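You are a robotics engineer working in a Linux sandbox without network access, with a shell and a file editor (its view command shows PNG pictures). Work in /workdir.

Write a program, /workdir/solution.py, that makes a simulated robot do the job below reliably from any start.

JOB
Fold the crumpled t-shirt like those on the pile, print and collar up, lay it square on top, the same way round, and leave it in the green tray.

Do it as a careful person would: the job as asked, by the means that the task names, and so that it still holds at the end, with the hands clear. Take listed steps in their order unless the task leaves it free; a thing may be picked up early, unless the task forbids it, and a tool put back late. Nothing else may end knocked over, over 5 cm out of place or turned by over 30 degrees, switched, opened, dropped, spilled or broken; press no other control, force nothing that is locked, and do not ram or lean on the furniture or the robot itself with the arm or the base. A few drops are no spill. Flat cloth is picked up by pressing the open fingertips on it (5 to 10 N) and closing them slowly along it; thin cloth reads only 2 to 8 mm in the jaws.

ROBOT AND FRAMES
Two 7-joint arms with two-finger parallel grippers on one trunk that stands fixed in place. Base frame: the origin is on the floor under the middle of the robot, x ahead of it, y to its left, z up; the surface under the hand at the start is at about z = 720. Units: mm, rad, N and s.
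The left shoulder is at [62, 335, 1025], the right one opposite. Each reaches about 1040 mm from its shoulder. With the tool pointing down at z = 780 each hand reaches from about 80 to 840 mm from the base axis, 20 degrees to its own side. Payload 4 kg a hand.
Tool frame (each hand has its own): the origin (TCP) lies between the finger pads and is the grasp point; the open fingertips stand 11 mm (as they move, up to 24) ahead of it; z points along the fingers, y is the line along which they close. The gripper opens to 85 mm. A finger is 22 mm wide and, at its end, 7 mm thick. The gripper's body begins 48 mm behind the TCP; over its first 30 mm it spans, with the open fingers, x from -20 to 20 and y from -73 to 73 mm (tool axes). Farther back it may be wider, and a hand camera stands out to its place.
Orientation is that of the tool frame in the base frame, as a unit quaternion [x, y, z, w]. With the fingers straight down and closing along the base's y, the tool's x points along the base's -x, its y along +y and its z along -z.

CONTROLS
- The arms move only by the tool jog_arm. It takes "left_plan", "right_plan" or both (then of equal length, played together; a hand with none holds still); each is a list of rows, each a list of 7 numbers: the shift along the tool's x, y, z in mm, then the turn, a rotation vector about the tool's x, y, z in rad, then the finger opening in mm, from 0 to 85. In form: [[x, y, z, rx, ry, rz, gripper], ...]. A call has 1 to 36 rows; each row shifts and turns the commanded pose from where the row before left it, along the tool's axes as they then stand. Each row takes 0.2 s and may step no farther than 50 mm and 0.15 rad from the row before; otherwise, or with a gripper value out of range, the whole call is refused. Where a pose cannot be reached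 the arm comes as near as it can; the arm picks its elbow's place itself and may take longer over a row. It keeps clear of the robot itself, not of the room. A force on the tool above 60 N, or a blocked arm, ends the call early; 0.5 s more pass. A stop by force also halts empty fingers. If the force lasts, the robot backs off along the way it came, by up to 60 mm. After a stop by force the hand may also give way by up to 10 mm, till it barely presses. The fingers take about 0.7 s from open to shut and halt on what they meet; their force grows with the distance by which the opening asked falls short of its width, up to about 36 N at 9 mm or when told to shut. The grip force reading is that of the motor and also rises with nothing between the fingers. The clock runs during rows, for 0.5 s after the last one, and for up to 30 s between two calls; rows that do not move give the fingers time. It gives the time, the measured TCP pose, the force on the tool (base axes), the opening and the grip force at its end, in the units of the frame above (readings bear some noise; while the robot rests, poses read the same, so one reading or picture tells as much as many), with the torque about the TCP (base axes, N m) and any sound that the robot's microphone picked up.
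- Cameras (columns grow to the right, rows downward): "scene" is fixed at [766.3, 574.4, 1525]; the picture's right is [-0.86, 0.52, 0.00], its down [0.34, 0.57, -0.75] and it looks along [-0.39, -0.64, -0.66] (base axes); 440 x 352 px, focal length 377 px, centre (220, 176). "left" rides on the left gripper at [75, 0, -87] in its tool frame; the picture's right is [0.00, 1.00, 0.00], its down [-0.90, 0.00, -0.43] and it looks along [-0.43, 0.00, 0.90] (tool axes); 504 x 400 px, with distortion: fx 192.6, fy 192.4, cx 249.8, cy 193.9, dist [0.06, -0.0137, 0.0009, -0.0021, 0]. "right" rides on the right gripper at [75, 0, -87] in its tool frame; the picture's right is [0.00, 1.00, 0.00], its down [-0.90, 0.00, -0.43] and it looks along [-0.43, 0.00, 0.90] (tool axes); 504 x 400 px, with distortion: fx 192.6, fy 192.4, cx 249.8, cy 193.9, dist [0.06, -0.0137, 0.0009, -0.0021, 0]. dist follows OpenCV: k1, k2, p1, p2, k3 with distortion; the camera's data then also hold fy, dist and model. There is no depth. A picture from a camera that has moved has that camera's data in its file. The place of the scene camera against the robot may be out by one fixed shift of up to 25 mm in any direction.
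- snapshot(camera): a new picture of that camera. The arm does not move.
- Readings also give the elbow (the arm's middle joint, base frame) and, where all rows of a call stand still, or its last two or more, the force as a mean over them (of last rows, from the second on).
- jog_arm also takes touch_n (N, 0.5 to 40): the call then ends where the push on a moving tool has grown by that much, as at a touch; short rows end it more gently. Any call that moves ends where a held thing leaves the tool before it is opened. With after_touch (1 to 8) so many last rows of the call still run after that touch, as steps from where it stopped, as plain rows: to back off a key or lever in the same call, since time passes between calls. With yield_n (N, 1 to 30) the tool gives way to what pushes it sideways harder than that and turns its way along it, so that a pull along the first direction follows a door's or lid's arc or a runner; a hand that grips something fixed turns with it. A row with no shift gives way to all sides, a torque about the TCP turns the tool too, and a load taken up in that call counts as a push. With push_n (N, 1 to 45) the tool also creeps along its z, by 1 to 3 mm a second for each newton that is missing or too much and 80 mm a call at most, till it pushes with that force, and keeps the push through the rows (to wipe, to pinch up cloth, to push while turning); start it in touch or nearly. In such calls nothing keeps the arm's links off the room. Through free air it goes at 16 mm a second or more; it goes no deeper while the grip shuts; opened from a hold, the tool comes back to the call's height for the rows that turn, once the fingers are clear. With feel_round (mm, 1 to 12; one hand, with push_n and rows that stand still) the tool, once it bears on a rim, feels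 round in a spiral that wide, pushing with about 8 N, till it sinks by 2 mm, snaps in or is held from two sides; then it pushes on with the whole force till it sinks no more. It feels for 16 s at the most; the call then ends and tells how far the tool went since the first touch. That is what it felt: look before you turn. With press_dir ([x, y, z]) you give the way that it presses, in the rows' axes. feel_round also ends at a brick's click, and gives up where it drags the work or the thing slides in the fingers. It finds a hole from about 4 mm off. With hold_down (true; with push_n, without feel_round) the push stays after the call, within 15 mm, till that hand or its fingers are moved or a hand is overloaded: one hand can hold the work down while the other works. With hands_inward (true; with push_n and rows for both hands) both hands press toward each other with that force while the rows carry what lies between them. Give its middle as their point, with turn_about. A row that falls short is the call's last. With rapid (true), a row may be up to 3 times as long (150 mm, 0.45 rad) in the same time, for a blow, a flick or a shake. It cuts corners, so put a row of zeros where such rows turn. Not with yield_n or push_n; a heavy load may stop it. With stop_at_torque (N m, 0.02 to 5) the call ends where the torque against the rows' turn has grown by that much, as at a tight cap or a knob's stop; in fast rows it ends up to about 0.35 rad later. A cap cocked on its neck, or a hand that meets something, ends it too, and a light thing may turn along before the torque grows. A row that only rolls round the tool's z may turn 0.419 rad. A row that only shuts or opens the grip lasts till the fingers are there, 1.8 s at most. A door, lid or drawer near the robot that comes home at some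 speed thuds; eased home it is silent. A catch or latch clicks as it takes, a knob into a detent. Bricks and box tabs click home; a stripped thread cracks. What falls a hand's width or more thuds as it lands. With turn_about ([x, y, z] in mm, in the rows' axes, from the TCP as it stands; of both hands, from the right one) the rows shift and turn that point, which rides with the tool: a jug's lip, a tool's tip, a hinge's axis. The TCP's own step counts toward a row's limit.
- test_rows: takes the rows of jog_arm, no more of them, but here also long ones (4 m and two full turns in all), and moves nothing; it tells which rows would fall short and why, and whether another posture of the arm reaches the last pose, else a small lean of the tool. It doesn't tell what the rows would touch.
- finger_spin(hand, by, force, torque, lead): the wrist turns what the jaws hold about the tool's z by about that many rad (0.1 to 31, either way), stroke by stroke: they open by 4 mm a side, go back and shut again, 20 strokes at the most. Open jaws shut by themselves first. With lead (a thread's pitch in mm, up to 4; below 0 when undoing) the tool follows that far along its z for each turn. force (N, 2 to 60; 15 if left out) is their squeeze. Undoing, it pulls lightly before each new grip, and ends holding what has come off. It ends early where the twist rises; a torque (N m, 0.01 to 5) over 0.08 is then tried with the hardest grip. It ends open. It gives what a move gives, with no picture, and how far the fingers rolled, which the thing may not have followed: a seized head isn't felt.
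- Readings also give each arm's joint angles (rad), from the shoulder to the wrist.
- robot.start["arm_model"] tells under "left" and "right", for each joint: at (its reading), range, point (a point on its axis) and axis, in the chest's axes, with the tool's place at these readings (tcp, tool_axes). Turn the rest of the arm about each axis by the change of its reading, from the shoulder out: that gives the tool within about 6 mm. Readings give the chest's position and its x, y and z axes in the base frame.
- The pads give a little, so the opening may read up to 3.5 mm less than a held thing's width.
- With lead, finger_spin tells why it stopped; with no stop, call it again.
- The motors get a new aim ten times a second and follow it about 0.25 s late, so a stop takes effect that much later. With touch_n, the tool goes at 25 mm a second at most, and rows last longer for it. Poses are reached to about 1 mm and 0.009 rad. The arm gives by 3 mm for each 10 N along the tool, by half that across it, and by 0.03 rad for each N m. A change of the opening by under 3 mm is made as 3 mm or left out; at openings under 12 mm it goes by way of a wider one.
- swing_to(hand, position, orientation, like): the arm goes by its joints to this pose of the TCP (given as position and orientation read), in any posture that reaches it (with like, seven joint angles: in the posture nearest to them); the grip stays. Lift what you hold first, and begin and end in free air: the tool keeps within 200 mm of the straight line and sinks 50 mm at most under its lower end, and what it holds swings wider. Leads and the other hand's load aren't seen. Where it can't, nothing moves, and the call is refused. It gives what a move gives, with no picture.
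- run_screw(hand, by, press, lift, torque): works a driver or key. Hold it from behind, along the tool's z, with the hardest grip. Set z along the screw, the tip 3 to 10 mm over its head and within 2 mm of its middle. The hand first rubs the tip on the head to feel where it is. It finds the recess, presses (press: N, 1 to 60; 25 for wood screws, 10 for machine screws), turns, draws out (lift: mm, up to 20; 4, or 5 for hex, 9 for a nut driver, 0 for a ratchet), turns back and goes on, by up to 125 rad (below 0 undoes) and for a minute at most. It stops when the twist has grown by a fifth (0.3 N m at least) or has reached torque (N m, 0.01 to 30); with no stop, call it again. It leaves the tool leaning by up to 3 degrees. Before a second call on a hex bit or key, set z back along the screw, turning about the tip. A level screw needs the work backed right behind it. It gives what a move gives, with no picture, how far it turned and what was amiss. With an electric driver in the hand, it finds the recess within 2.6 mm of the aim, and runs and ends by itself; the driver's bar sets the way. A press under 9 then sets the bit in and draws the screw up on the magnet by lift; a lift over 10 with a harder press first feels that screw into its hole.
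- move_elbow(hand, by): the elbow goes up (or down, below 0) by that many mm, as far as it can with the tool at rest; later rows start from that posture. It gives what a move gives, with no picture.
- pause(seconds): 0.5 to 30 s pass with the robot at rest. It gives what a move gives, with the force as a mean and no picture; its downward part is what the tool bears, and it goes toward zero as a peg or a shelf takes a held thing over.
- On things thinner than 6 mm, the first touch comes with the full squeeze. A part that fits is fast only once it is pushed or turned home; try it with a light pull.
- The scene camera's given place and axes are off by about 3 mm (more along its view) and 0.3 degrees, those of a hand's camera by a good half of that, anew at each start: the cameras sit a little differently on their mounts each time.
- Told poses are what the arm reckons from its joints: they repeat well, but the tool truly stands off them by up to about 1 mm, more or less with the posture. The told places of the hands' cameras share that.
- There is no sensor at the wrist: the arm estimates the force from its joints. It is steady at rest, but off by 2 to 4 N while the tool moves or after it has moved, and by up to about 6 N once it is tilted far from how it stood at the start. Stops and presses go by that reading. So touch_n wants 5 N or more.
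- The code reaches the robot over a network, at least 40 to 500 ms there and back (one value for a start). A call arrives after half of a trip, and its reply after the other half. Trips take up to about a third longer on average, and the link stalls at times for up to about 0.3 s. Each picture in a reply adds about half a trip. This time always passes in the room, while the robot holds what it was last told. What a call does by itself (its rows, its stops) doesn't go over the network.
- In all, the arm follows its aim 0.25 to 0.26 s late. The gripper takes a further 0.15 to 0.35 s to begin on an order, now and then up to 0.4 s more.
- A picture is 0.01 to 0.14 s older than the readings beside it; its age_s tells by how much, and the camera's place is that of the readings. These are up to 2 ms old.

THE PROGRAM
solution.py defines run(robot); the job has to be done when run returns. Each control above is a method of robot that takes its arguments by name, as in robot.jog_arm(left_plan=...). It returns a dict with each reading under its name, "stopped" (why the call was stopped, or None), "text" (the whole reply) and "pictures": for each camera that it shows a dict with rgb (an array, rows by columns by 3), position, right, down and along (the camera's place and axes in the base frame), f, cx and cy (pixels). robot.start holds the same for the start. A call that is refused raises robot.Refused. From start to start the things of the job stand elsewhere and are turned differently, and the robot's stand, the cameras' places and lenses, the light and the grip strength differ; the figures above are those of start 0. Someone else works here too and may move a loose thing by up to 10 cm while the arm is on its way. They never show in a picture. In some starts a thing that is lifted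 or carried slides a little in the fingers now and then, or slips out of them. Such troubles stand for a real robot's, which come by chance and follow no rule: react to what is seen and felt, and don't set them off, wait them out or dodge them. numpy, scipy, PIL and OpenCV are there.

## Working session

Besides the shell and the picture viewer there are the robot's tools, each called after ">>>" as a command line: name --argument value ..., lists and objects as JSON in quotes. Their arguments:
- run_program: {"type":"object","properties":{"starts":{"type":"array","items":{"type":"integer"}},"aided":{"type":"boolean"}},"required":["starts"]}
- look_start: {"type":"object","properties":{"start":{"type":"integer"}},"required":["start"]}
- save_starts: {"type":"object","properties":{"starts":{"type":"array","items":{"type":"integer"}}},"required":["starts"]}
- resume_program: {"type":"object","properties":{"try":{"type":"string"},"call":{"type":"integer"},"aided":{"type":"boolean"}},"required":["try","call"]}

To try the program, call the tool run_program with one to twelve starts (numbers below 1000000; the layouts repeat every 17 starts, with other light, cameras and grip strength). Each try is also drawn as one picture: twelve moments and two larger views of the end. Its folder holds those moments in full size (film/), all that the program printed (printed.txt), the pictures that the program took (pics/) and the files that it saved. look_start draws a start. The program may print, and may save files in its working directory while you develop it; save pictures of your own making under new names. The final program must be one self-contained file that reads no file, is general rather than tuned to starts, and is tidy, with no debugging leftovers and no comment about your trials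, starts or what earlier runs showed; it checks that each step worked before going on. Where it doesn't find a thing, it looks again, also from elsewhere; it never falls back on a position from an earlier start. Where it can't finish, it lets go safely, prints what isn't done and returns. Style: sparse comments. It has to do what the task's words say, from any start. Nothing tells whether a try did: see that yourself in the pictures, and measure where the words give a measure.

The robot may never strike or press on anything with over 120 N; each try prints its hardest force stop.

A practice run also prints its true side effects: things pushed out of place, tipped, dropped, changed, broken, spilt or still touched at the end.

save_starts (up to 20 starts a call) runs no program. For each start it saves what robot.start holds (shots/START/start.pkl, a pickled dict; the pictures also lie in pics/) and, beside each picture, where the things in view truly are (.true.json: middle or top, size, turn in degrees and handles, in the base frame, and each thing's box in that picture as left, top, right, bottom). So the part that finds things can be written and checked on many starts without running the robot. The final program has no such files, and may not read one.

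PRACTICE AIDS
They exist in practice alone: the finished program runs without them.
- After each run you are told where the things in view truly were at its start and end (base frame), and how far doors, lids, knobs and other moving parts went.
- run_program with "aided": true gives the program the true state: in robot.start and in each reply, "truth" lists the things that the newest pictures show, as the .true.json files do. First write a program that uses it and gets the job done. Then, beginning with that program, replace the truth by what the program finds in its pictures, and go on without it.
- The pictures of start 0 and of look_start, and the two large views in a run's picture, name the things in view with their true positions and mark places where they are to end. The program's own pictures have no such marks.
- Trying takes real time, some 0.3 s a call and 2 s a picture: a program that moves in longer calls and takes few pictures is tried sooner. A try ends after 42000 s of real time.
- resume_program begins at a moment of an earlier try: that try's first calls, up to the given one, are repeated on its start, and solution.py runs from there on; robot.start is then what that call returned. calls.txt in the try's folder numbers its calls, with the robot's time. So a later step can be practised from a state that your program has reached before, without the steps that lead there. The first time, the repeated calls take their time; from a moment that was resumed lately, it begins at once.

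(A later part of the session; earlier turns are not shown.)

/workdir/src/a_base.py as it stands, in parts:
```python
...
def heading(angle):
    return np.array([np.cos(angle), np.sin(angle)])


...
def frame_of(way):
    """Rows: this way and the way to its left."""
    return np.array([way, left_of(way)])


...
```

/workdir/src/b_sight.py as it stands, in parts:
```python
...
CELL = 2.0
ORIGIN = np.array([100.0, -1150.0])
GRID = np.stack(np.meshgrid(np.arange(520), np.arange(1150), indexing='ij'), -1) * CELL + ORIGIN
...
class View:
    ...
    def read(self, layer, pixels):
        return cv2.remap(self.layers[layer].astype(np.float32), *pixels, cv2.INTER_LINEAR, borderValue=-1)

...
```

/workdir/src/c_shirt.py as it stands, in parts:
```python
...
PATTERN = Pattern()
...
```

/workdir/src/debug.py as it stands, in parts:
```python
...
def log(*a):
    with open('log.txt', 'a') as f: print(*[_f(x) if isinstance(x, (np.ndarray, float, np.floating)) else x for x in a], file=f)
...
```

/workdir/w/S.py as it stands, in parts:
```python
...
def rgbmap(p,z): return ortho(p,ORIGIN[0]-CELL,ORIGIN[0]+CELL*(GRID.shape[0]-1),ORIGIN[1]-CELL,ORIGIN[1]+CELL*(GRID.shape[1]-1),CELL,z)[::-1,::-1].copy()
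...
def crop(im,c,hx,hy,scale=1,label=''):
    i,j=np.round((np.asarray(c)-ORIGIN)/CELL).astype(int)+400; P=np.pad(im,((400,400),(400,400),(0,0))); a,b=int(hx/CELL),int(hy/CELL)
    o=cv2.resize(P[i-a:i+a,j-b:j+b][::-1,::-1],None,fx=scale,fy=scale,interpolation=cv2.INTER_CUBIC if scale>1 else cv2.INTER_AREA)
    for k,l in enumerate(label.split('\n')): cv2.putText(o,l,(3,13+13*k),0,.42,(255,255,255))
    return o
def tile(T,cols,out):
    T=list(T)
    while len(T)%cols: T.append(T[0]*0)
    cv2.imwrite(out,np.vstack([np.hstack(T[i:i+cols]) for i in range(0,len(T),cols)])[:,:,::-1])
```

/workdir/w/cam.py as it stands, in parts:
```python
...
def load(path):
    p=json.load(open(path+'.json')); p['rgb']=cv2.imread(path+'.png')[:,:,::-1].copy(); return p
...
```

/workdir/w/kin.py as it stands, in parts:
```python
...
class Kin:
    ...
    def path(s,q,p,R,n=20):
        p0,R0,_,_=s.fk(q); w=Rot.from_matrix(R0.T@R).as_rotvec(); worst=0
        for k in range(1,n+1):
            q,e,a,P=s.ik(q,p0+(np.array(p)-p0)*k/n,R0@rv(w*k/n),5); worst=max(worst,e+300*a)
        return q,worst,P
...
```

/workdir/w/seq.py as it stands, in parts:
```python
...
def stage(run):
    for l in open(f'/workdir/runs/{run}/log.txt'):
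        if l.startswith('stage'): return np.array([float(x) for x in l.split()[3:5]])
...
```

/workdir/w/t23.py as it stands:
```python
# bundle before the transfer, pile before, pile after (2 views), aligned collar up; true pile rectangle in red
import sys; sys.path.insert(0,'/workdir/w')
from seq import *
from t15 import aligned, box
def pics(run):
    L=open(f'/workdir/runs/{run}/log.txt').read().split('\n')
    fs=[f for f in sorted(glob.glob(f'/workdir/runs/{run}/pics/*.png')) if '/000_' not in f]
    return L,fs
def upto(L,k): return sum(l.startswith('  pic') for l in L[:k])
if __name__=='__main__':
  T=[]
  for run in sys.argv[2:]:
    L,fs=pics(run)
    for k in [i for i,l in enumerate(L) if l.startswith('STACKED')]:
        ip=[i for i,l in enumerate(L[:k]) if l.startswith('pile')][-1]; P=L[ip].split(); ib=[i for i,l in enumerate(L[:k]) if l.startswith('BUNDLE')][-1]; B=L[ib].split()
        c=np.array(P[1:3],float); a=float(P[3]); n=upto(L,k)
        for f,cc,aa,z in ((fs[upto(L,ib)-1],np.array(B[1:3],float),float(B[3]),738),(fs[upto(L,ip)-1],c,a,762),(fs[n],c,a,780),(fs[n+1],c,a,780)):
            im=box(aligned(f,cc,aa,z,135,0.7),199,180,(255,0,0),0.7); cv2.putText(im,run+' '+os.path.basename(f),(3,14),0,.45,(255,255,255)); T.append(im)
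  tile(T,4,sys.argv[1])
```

View /workdir/w/o3.png

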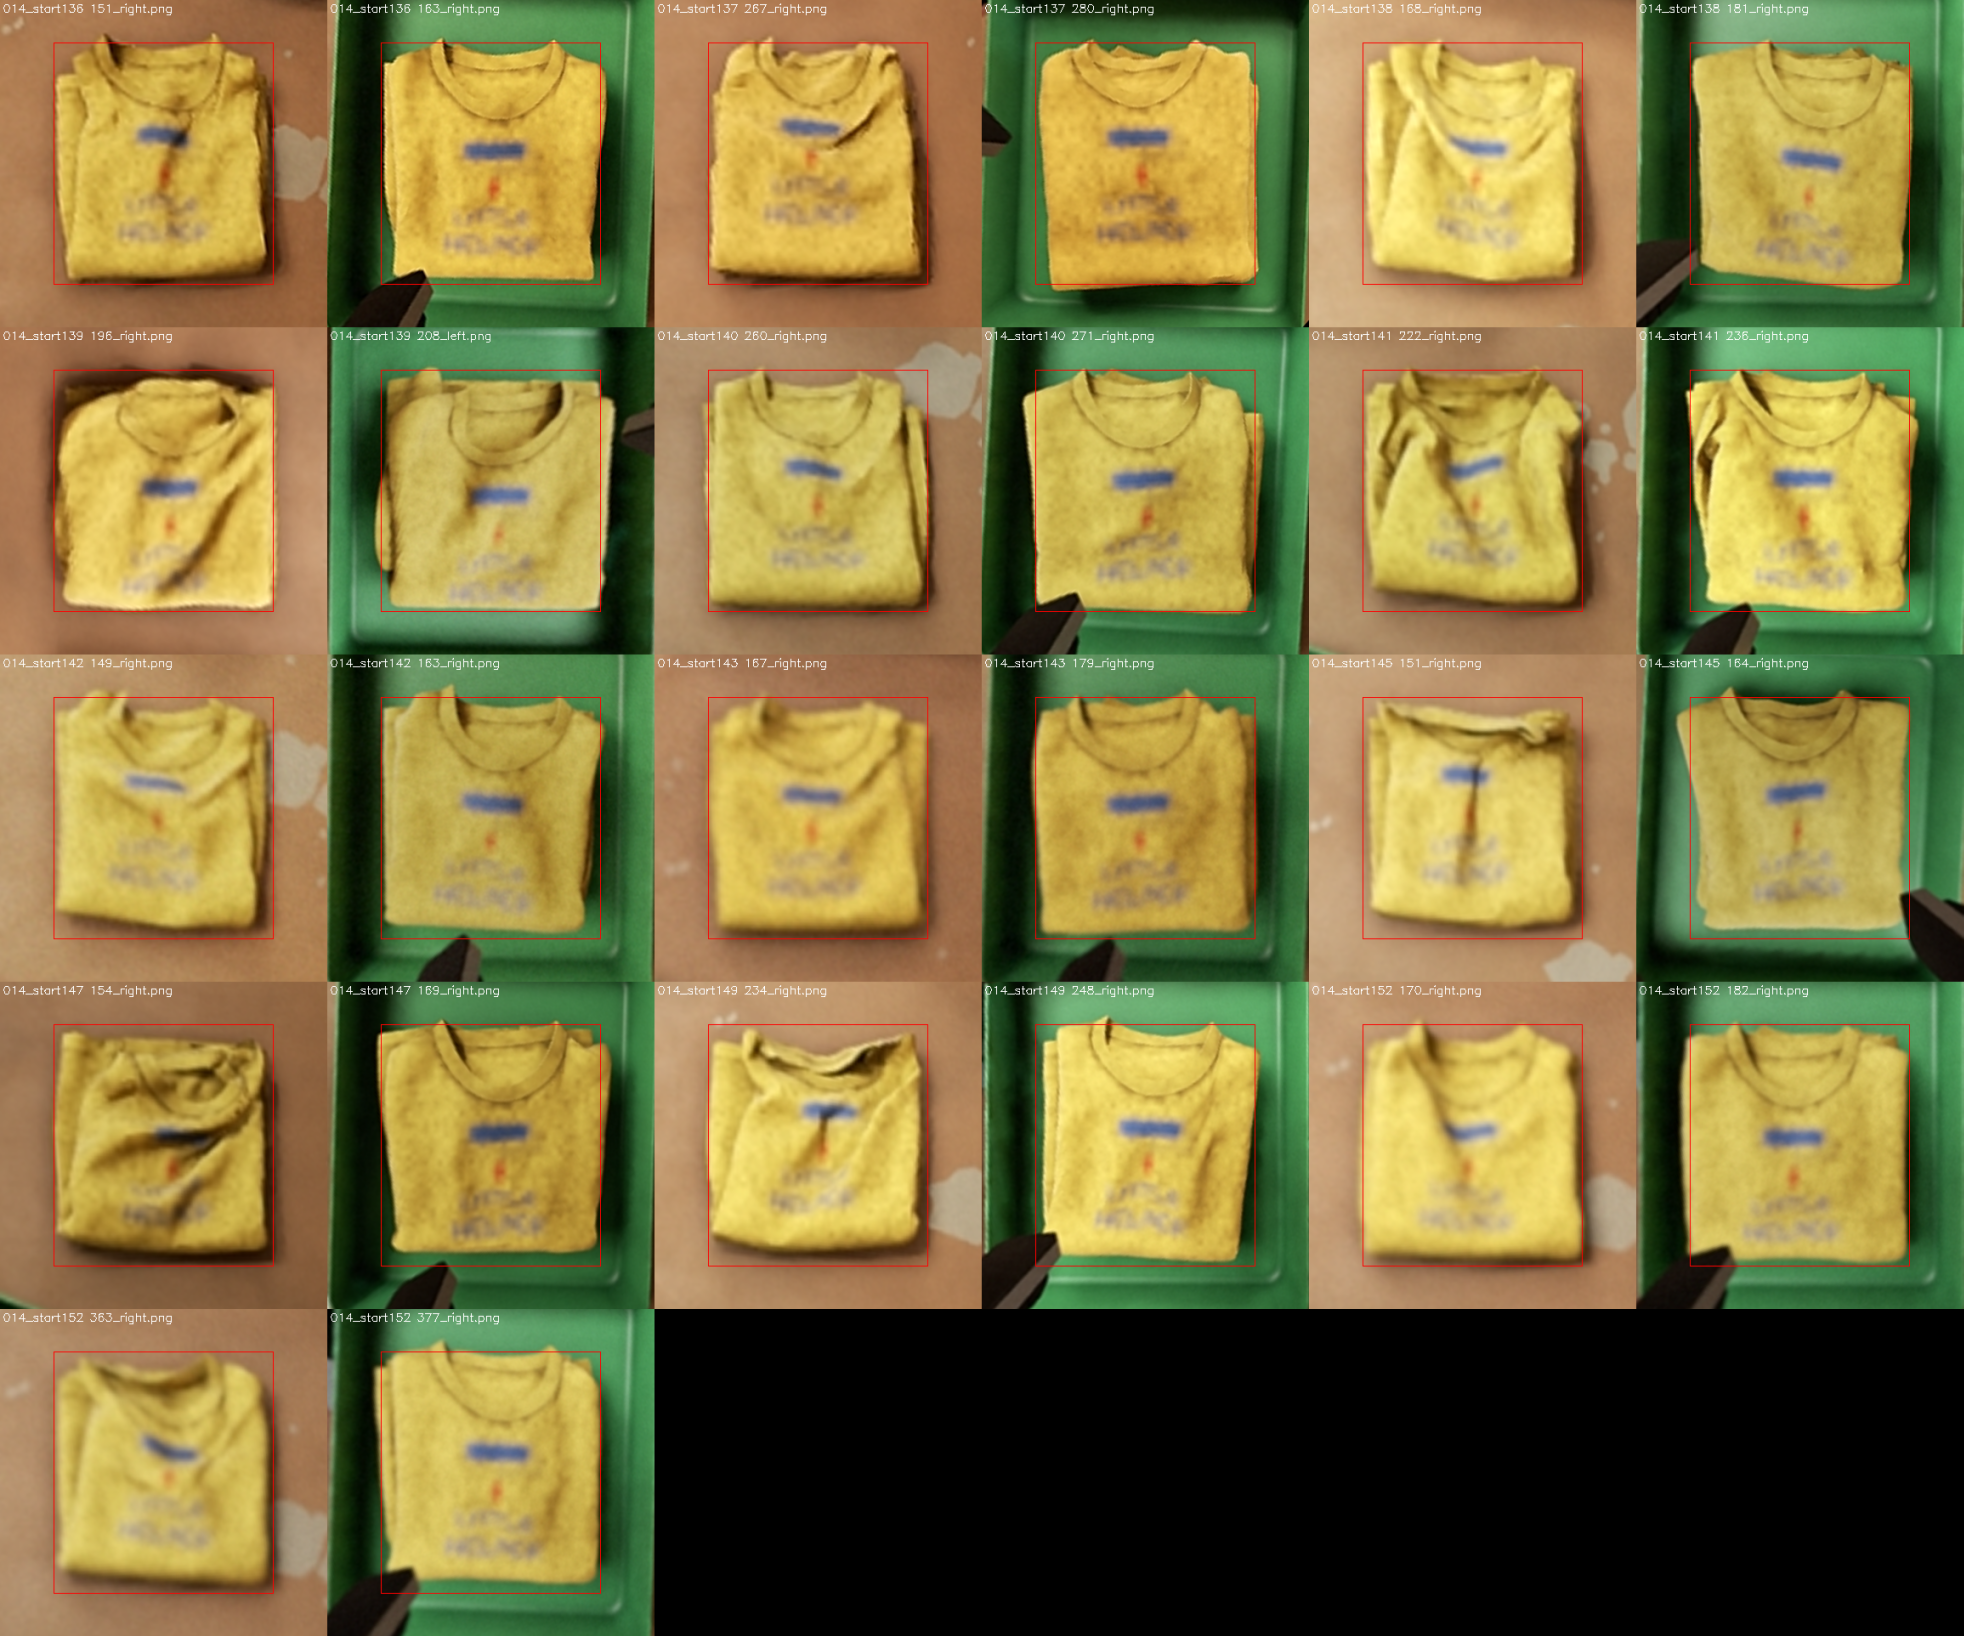

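```bash
cd /workdir && cat > w/t38.py <<'E'
# raw pictures by log number: run:a-b
import sys; sys.path.insert(0,'/workdir/w')
from t23 import *
T=[]
for a in sys.argv[2:]:
    run,r=a.split(':'); L,fs=pics(run); lo,hi=map(int,r.split('-'))
    for i in range(lo,hi+1):
        im=cv2.resize(cv2.imread(fs[i-1])[:,:,::-1],(504,400)).copy(); cv2.putText(im,'%s #%d'%(run[4:],i),(3,14),0,.5,(255,255,255)); T.append(im)
tile(T,4,sys.argv[1])
E
grep -n -E '^(DRAW|FOLDED|  pic|crease|pinched)' runs/014_start149/log.txt | sed -n 18,48p; python3 w/t38.py w/o1.png 014_start140:21-28 014_start149:23-26
```

```text
103:  pic 16 right
114:pinched 2.40 2.40 16 15
117:  pic 17 scene
124:  pic 18 left
126:  pic 19 right
137:pinched 2.90 11
142:pinched 2.00 11
145:  pic 20 scene
152:  pic 21 left
154:  pic 22 right
167:pinched 3.30 6.40 10 7.60
170:  pic 23 scene
173:  pic 24 left
174:crease 88 93 97 99 101 103 104 105 106 50 of 62
175:  pic 25 right
176:crease 107 112 116 116 118 120 119 115 109 27 of 55
177:DRAW left 84 101.0 30 right 84 116.0 35
180:  pic 26 left
182:crease 69 71 70 71 70 71 71 72 56 of 62
183:  pic 27 right
184:crease 74 78 81 83 84 86 85 81 74 27 of 55
185:DRAW left 84 71.0 -10 right 84 82.0 -4
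190:  pic 28 left
192:  pic 29 right
193:FOLDED 88 86 78 72 70 63 66 64 58 | 136 140 141 144 146 183 192 185 154
203:  pic 30 right
206:  pic 31 right
209:  pic 32 left
210:  pic 33 right
224:pinched 0.40 2.90 0.00 18
231:pinched 0.00 0.60
```

View /workdir/w/o1.png

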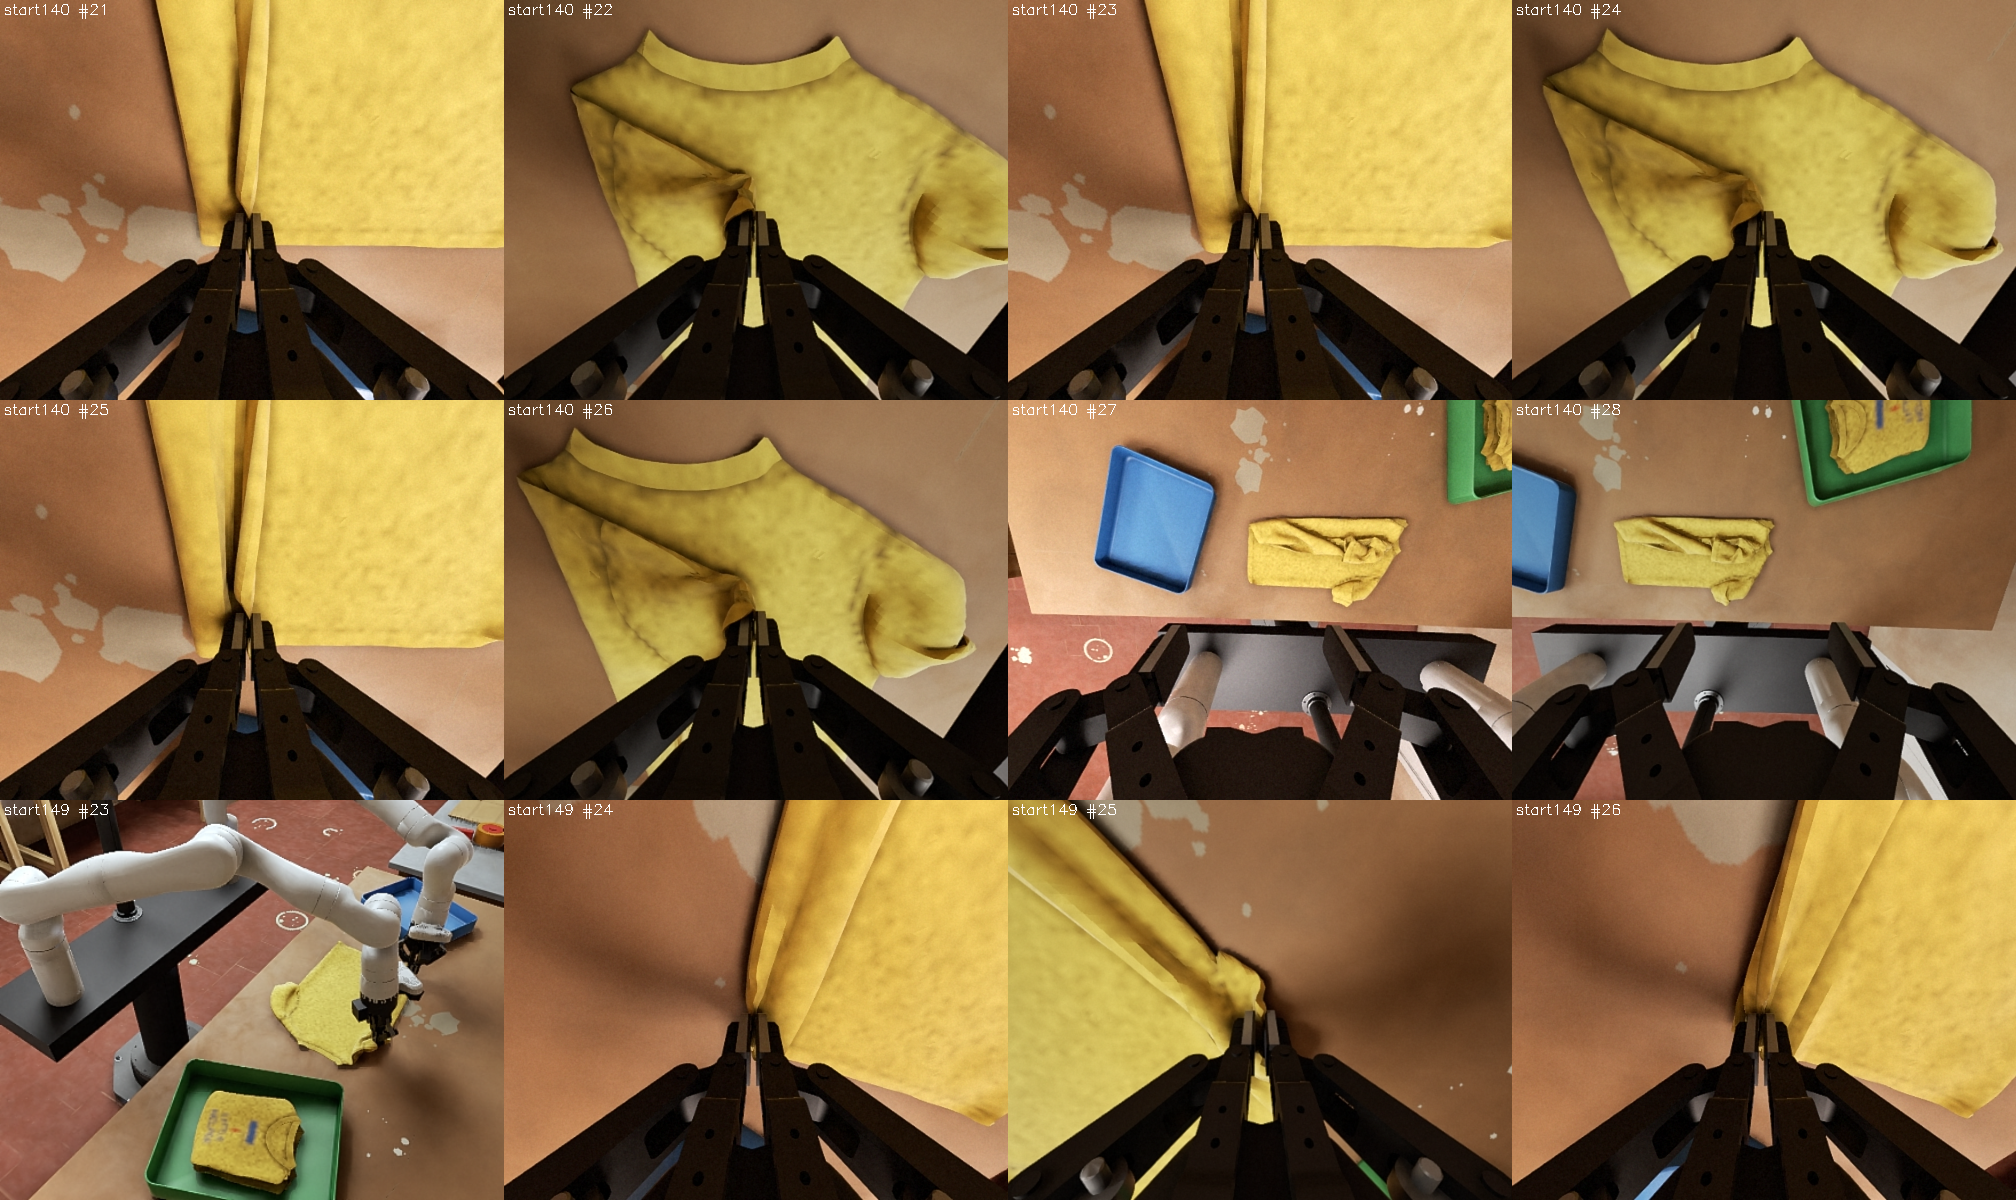

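```bash
cd /workdir && cat w/t26.py; cat > w/t39.py <<'E'
# every SHIRT look of a run with the fitted pattern and the move that followed: run[:first]
import sys; sys.path.insert(0,'/workdir/w')
from t23 import *
T=[]
for a in sys.argv[2:]:
    run,_,first=a.partition(':'); L,fs=pics(run); ks=[j for j,l in enumerate(L) if l.startswith('SHIRT')][int(first or 0):]; c=stage(run)
    for k in ks:
        n=upto(L,k); S=L[k].split(); cen=np.array(S[2:4],float); way=heading(float(S[4]))
        m=rgbmap(load(fs[n-2][:-4]),724).astype(float); q=rgbmap(load(fs[n-1][:-4]),724).astype(float)
        w=np.clip(0.5+(GRID[...,1]-c[1])/60,0,1)[...,None]; im=(m*w+q*(1-w)).astype('u1')
        rim=cen+PATTERN.rim@frame_of(way); cv2.polylines(im,[((rim-ORIGIN)/CELL).astype('i4')[:,::-1].copy()],True,(255,0,0),1)
        mv=''
        for j in range(k+1,len(L)):
            if L[j].startswith('MOVE'): mv=L[j][5:]
            if L[j].startswith('carry'):
                v=np.array(L[j][L[j].index(']')+1:].split(),float)
                for p in (v[1:4],v[8:11]):
                    if p[2]<800: cv2.circle(im,tuple(int(x) for x in ((p[:2]-ORIGIN)/CELL)[::-1]),4,(0,0,255),2)
                break
        T.append(crop(im,c,270,270,1.2,f'{run[9:]} {S[1]} {mv} e{S[-5]}/{S[-3]}/{S[-1]}'))
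tile(T,6,sys.argv[1])
E
python3 w/t39.py w/o1.png 014_start137 014_start149:8
```

```text
# states after an 'ends' move with the fit, the next move and exposures
import sys; sys.path.insert(0,'/workdir/w')
from t23 import *
T=[]
for run in sys.argv[2:]:
    L,fs=pics(run); last=None
    for k,l in enumerate(L):
        if l.startswith('MOVE'): last=l.split()[1]
        if l.startswith('SHIRT') and last=='ends':
            S_=l.split(); c=np.array(S_[2:4],float); a=float(S_[4]); n=upto(L,k)
            nxt=[x.split()[1] for x in L[k:k+12] if x.startswith('MOVE')][:1]
            im=((rgbmap(load(fs[n-2][:-4]),724).astype(float)+rgbmap(load(fs[n-1][:-4]),724))/2).astype('u1')
            draw(im,c+PATTERN.rim@frame_of(heading(a)),(0,0,255))
            T.append(crop(im,stage(run),270,270,1.0,'%s sc%s %s\nh%s s%s sl%s'%(run[9:],S_[1],nxt,S_[-5],S_[-3],S_[-1])))
tile(T,6,sys.argv[1])
```

View /workdir/w/o1.png

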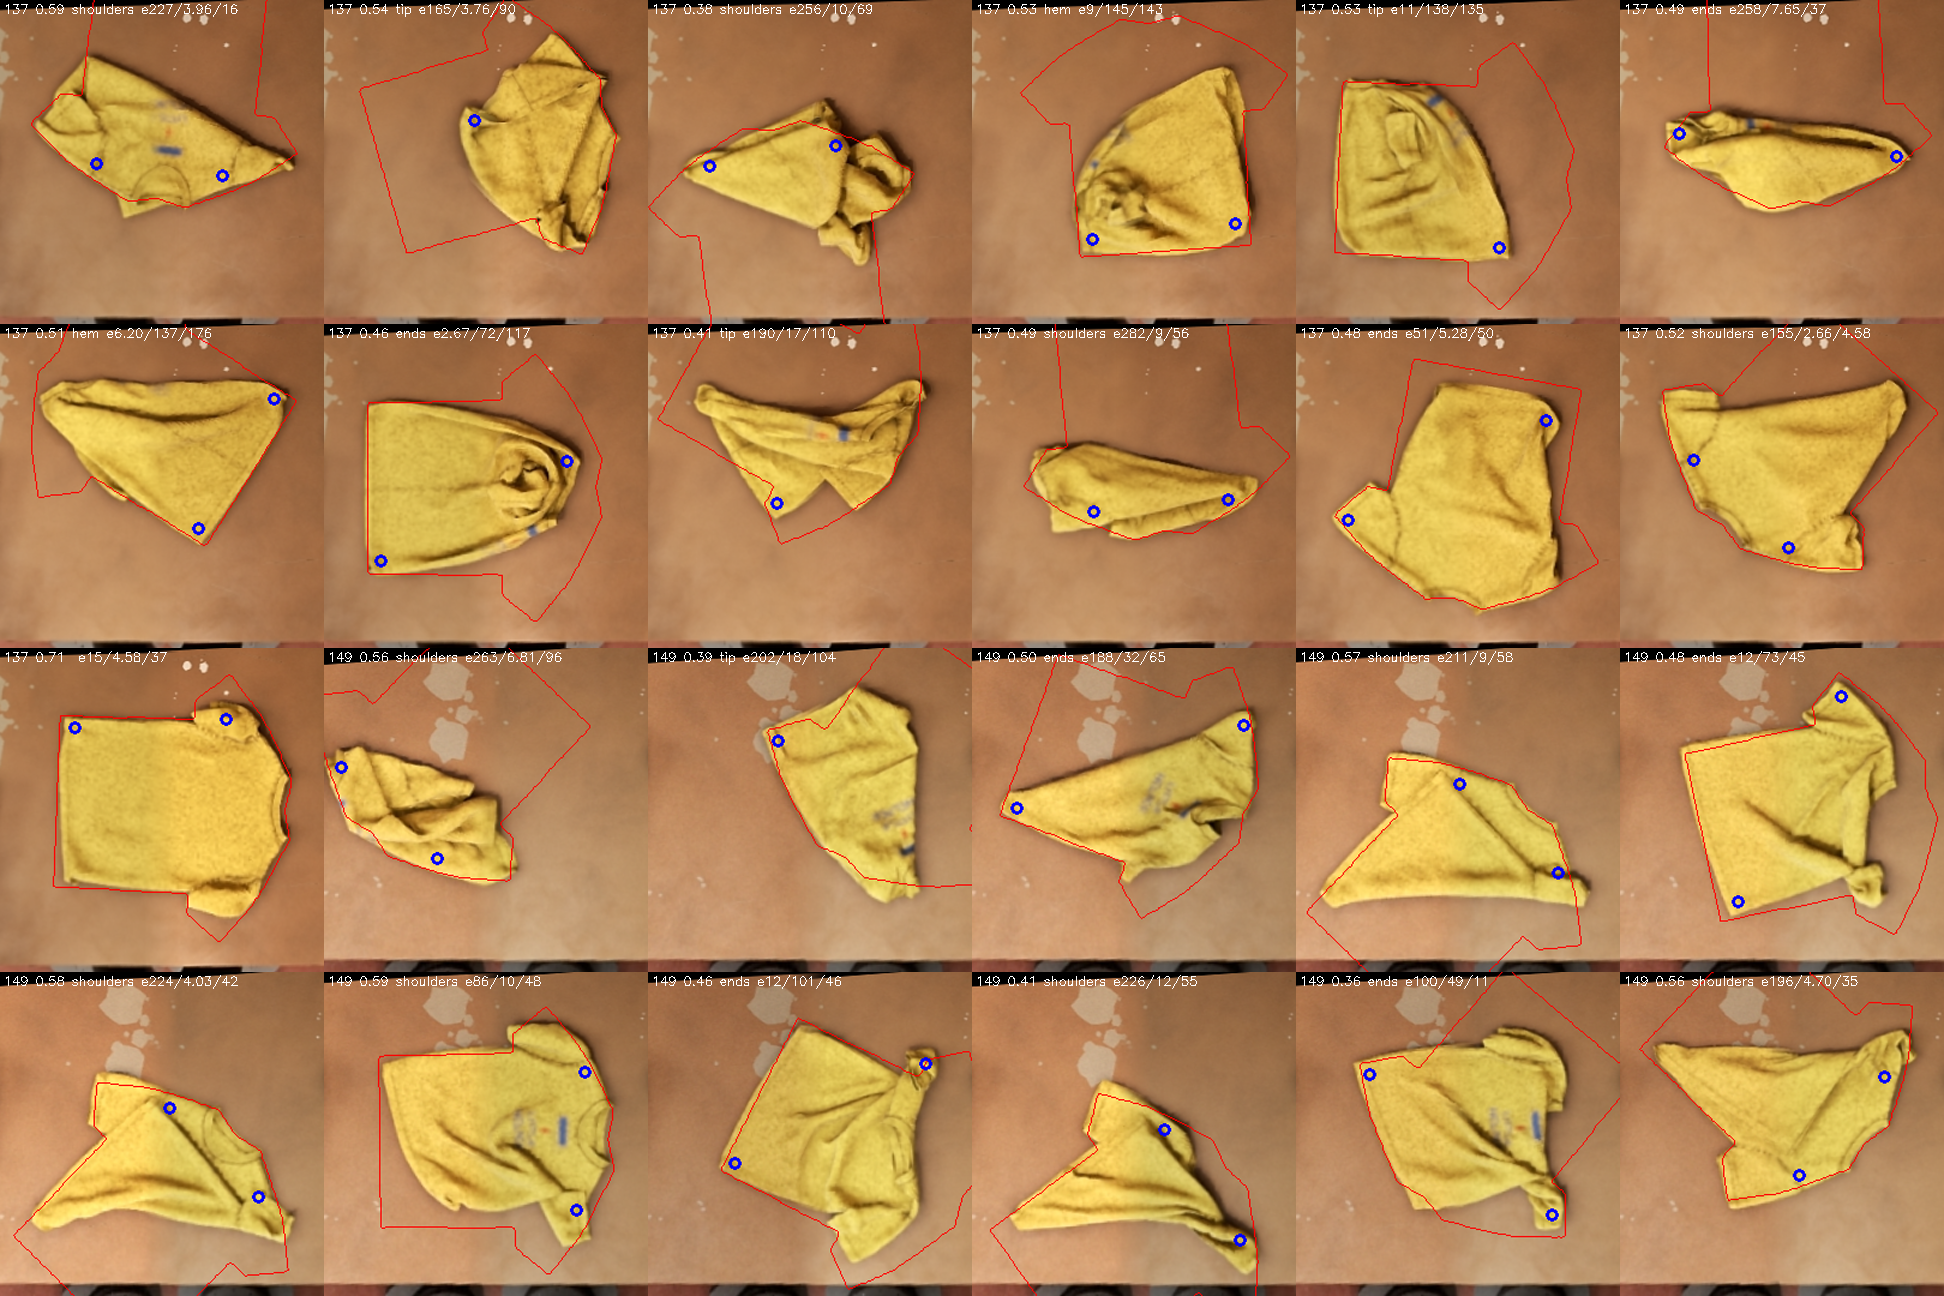

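```bash
cd /workdir && python3 - <<'E'
import glob
for run in sorted(glob.glob('runs/01[1-4]_*')):
    L=open(run+'/log.txt').read().split('\n'); seq=[]; last='tip'
    for l in L:
        if l.startswith('SHIRT'):
            S=l.split(); seq.append(dict(sc=float(S[1]),fl=float(S[6]),a=float(S[10])/1000,e=[float(S[-5]),float(S[-3]),float(S[-1])],last=last,mv=None))
        if l.startswith('MOVE'):
            last=l.split()[1]
            if seq: seq[-1]['mv']=last
    for s,n in zip(seq,seq[1:]):
        if s['sc']<=0.56 and s['a']>68 and s['mv']: print(run[5:],'sc %.2f a%.0f fl%.0f'%(s['sc'],s['a'],s['fl']),s['e'],'last',s['last'],'->',s['mv'],'sc %.2f a%.0f'%(n['sc'],n['a']))
E
```

```text
011_start100 sc 0.47 a72 fl203 [191.0, 19.0, 18.0] last ends -> tip sc 0.39 a45
011_start100 sc 0.46 a81 fl115 [103.0, 87.0, 86.0] last shoulders -> ends sc 0.47 a64
011_start100 sc 0.50 a85 fl76 [14.0, 62.0, 90.0] last shoulders -> ends sc 0.53 a69
011_start100 sc 0.53 a69 fl214 [201.0, 7.85, 24.0] last ends -> shoulders sc 0.69 a106
011_start101 sc 0.48 a85 fl135 [122.0, 10.0, 74.0] last shoulders -> shoulders sc 0.84 a109
011_start87 sc 0.42 a85 fl83 [71.0, 13.0, 84.0] last shoulders -> ends sc 0.49 a73
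011_start87 sc 0.49 a73 fl171 [157.0, 5.92, 12.0] last ends -> ends sc 0.68 a92
011_start87 sc 0.52 a93 fl71 [4.51, 37.0, 60.0] last shoulders -> hem sc 0.51 a36
011_start87 sc 0.50 a93 fl65 [54.0, 59.0, 32.0] last shoulders -> ends sc 0.42 a70
011_start87 sc 0.42 a70 fl147 [22.0, 140.0, 177.0] last ends -> tip sc 0.52 a48
011_start87 sc 0.41 a75 fl130 [117.0, 73.0, 120.0] last shoulders -> tip sc 0.46 a50
011_start87 sc 0.55 a103 fl58 [46.0, 2.7, 9.0] last shoulders -> shoulders sc 0.78 a111
011_start87 sc 0.42 a70 fl151 [25.0, 144.0, 185.0] last ends -> tip sc 0.47 a47
011_start87 sc 0.54 a74 fl153 [10.0, 148.0, 191.0] last ends -> hem sc 0.68 a104
011_start90 sc 0.56 a69 fl128 [7.53, 124.0, 127.0] last shoulders -> hem sc 0.51 a40
011_start90 sc 0.44 a72 fl178 [164.0, 6.24, 66.0] last shoulders -> shoulders sc 0.42 a68
011_start90 sc 0.53 a75 fl129 [9.0, 127.0, 129.0] last shoulders -> hem sc 0.52 a77
011_start90 sc 0.52 a77 fl113 [10.0, 111.0, 120.0] last hem -> hem sc 0.47 a81
011_start90 sc 0.47 a81 fl109 [28.0, 108.0, 113.0] last hem -> tip sc 0.37 a50
011_start92 sc 0.46 a73 fl143 [4.33, 117.0, 110.0] last shoulders -> hem sc 0.48 a77
011_start92 sc 0.48 a77 fl136 [4.06, 92.0, 90.0] last hem -> hem sc 0.47 a78
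011_start92 sc 0.47 a78 fl140 [4.46, 93.0, 88.0] last hem -> hem sc 0.49 a80
011_start92 sc 0.49 a80 fl97 [85.0, 18.0, 107.0] last hem -> tip sc 0.54 a53
011_start92 sc 0.53 a72 fl211 [198.0, 8.17, 45.0] last ends -> shoulders sc 0.54 a99
011_start92 sc 0.54 a99 fl69 [56.0, 6.78, 54.0] last shoulders -> shoulders sc 0.54 a97
011_start92 sc 0.54 a97 fl71 [59.0, 5.9, 60.0] last shoulders -> shoulders sc 0.54 a97
011_start92 sc 0.54 a97 fl75 [62.0, 5.98, 65.0] last shoulders -> shoulders sc 0.54 a96
011_start92 sc 0.54 a96 fl76 [63.0, 4.58, 67.0] last shoulders -> shoulders sc 0.54 a97
011_start92 sc 0.54 a97 fl75 [62.0, 4.76, 70.0] last shoulders -> shoulders sc 0.53 a97
011_start92 sc 0.53 a97 fl68 [56.0, 4.24, 66.0] last shoulders -> shoulders sc 0.54 a98
011_start92 sc 0.54 a98 fl51 [2.69, 42.0, 70.0] last shoulders -> hem sc 0.81 a110
011_start97 sc 0.50 a91 fl93 [81.0, 5.46, 9.0] last hem -> shoulders sc 0.71 a106
011_start98 sc 0.47 a69 fl208 [193.0, 22.0, 13.0] last ends -> tip sc 0.38 a45
011_start98 sc 0.45 a70 fl203 [189.0, 25.0, 16.0] last ends -> tip sc 0.44 a57
011_start98 sc 0.49 a68 fl111 [91.0, 94.0, 182.0] last hem -> ends sc 0.63 a72
012_start110 sc 0.55 a72 fl151 [13.0, 142.0, 197.0] last ends -> tip sc 0.34 a41
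012_start111 sc 0.48 a71 fl165 [13.0, 156.0, 196.0] last ends -> tip sc 0.38 a44
012_start115 sc 0.55 a74 fl205 [191.0, 7.06, 14.0] last ends -> shoulders sc 0.87 a115
012_start117 sc 0.42 a68 fl133 [10.0, 123.0, 200.0] last ends -> ends sc 0.55 a67
012_start117 sc 0.42 a69 fl147 [108.0, 95.0, 207.0] last ends -> tip sc 0.35 a53
013_start122 sc 0.50 a68 fl151 [13.0, 117.0, 82.0] last hem -> ends sc 0.57 a83
013_start132 sc 0.42 a70 fl191 [179.0, 4.87, 43.0] last ends -> shoulders sc 0.59 a101
013_start132 sc 0.56 a95 fl75 [22.0, 40.0, 48.0] last shoulders -> ends sc 0.58 a80
013_start134 sc 0.47 a68 fl209 [197.0, 21.0, 20.0] last ends -> tip sc 0.45 a52
014_start137 sc 0.53 a68 fl147 [9.0, 145.0, 143.0] last shoulders -> hem sc 0.53 a70
014_start137 sc 0.53 a70 fl139 [11.0, 138.0, 135.0] last hem -> tip sc 0.49 a42
014_start137 sc 0.51 a70 fl143 [6.2, 137.0, 176.0] last ends -> hem sc 0.46 a79
014_start137 sc 0.46 a79 fl73 [2.67, 72.0, 117.0] last hem -> ends sc 0.41 a47
014_start137 sc 0.48 a97 fl61 [51.0, 5.28, 50.0] last shoulders -> ends sc 0.52 a82
014_start137 sc 0.52 a82 fl168 [155.0, 2.66, 4.58] last ends -> shoulders sc 0.71 a107
014_start149 sc 0.48 a89 fl101 [12.0, 73.0, 45.0] last shoulders -> ends sc 0.58 a65
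014_start149 sc 0.46 a83 fl111 [12.0, 101.0, 46.0] last shoulders -> ends sc 0.41 a50
014_start149 sc 0.36 a77 fl113 [100.0, 49.0, 11.0] last shoulders -> ends sc 0.56 a71
014_start152 sc 0.54 a91 fl67 [5.31, 40.0, 87.0] last hem -> hem sc 1.00 a115
```

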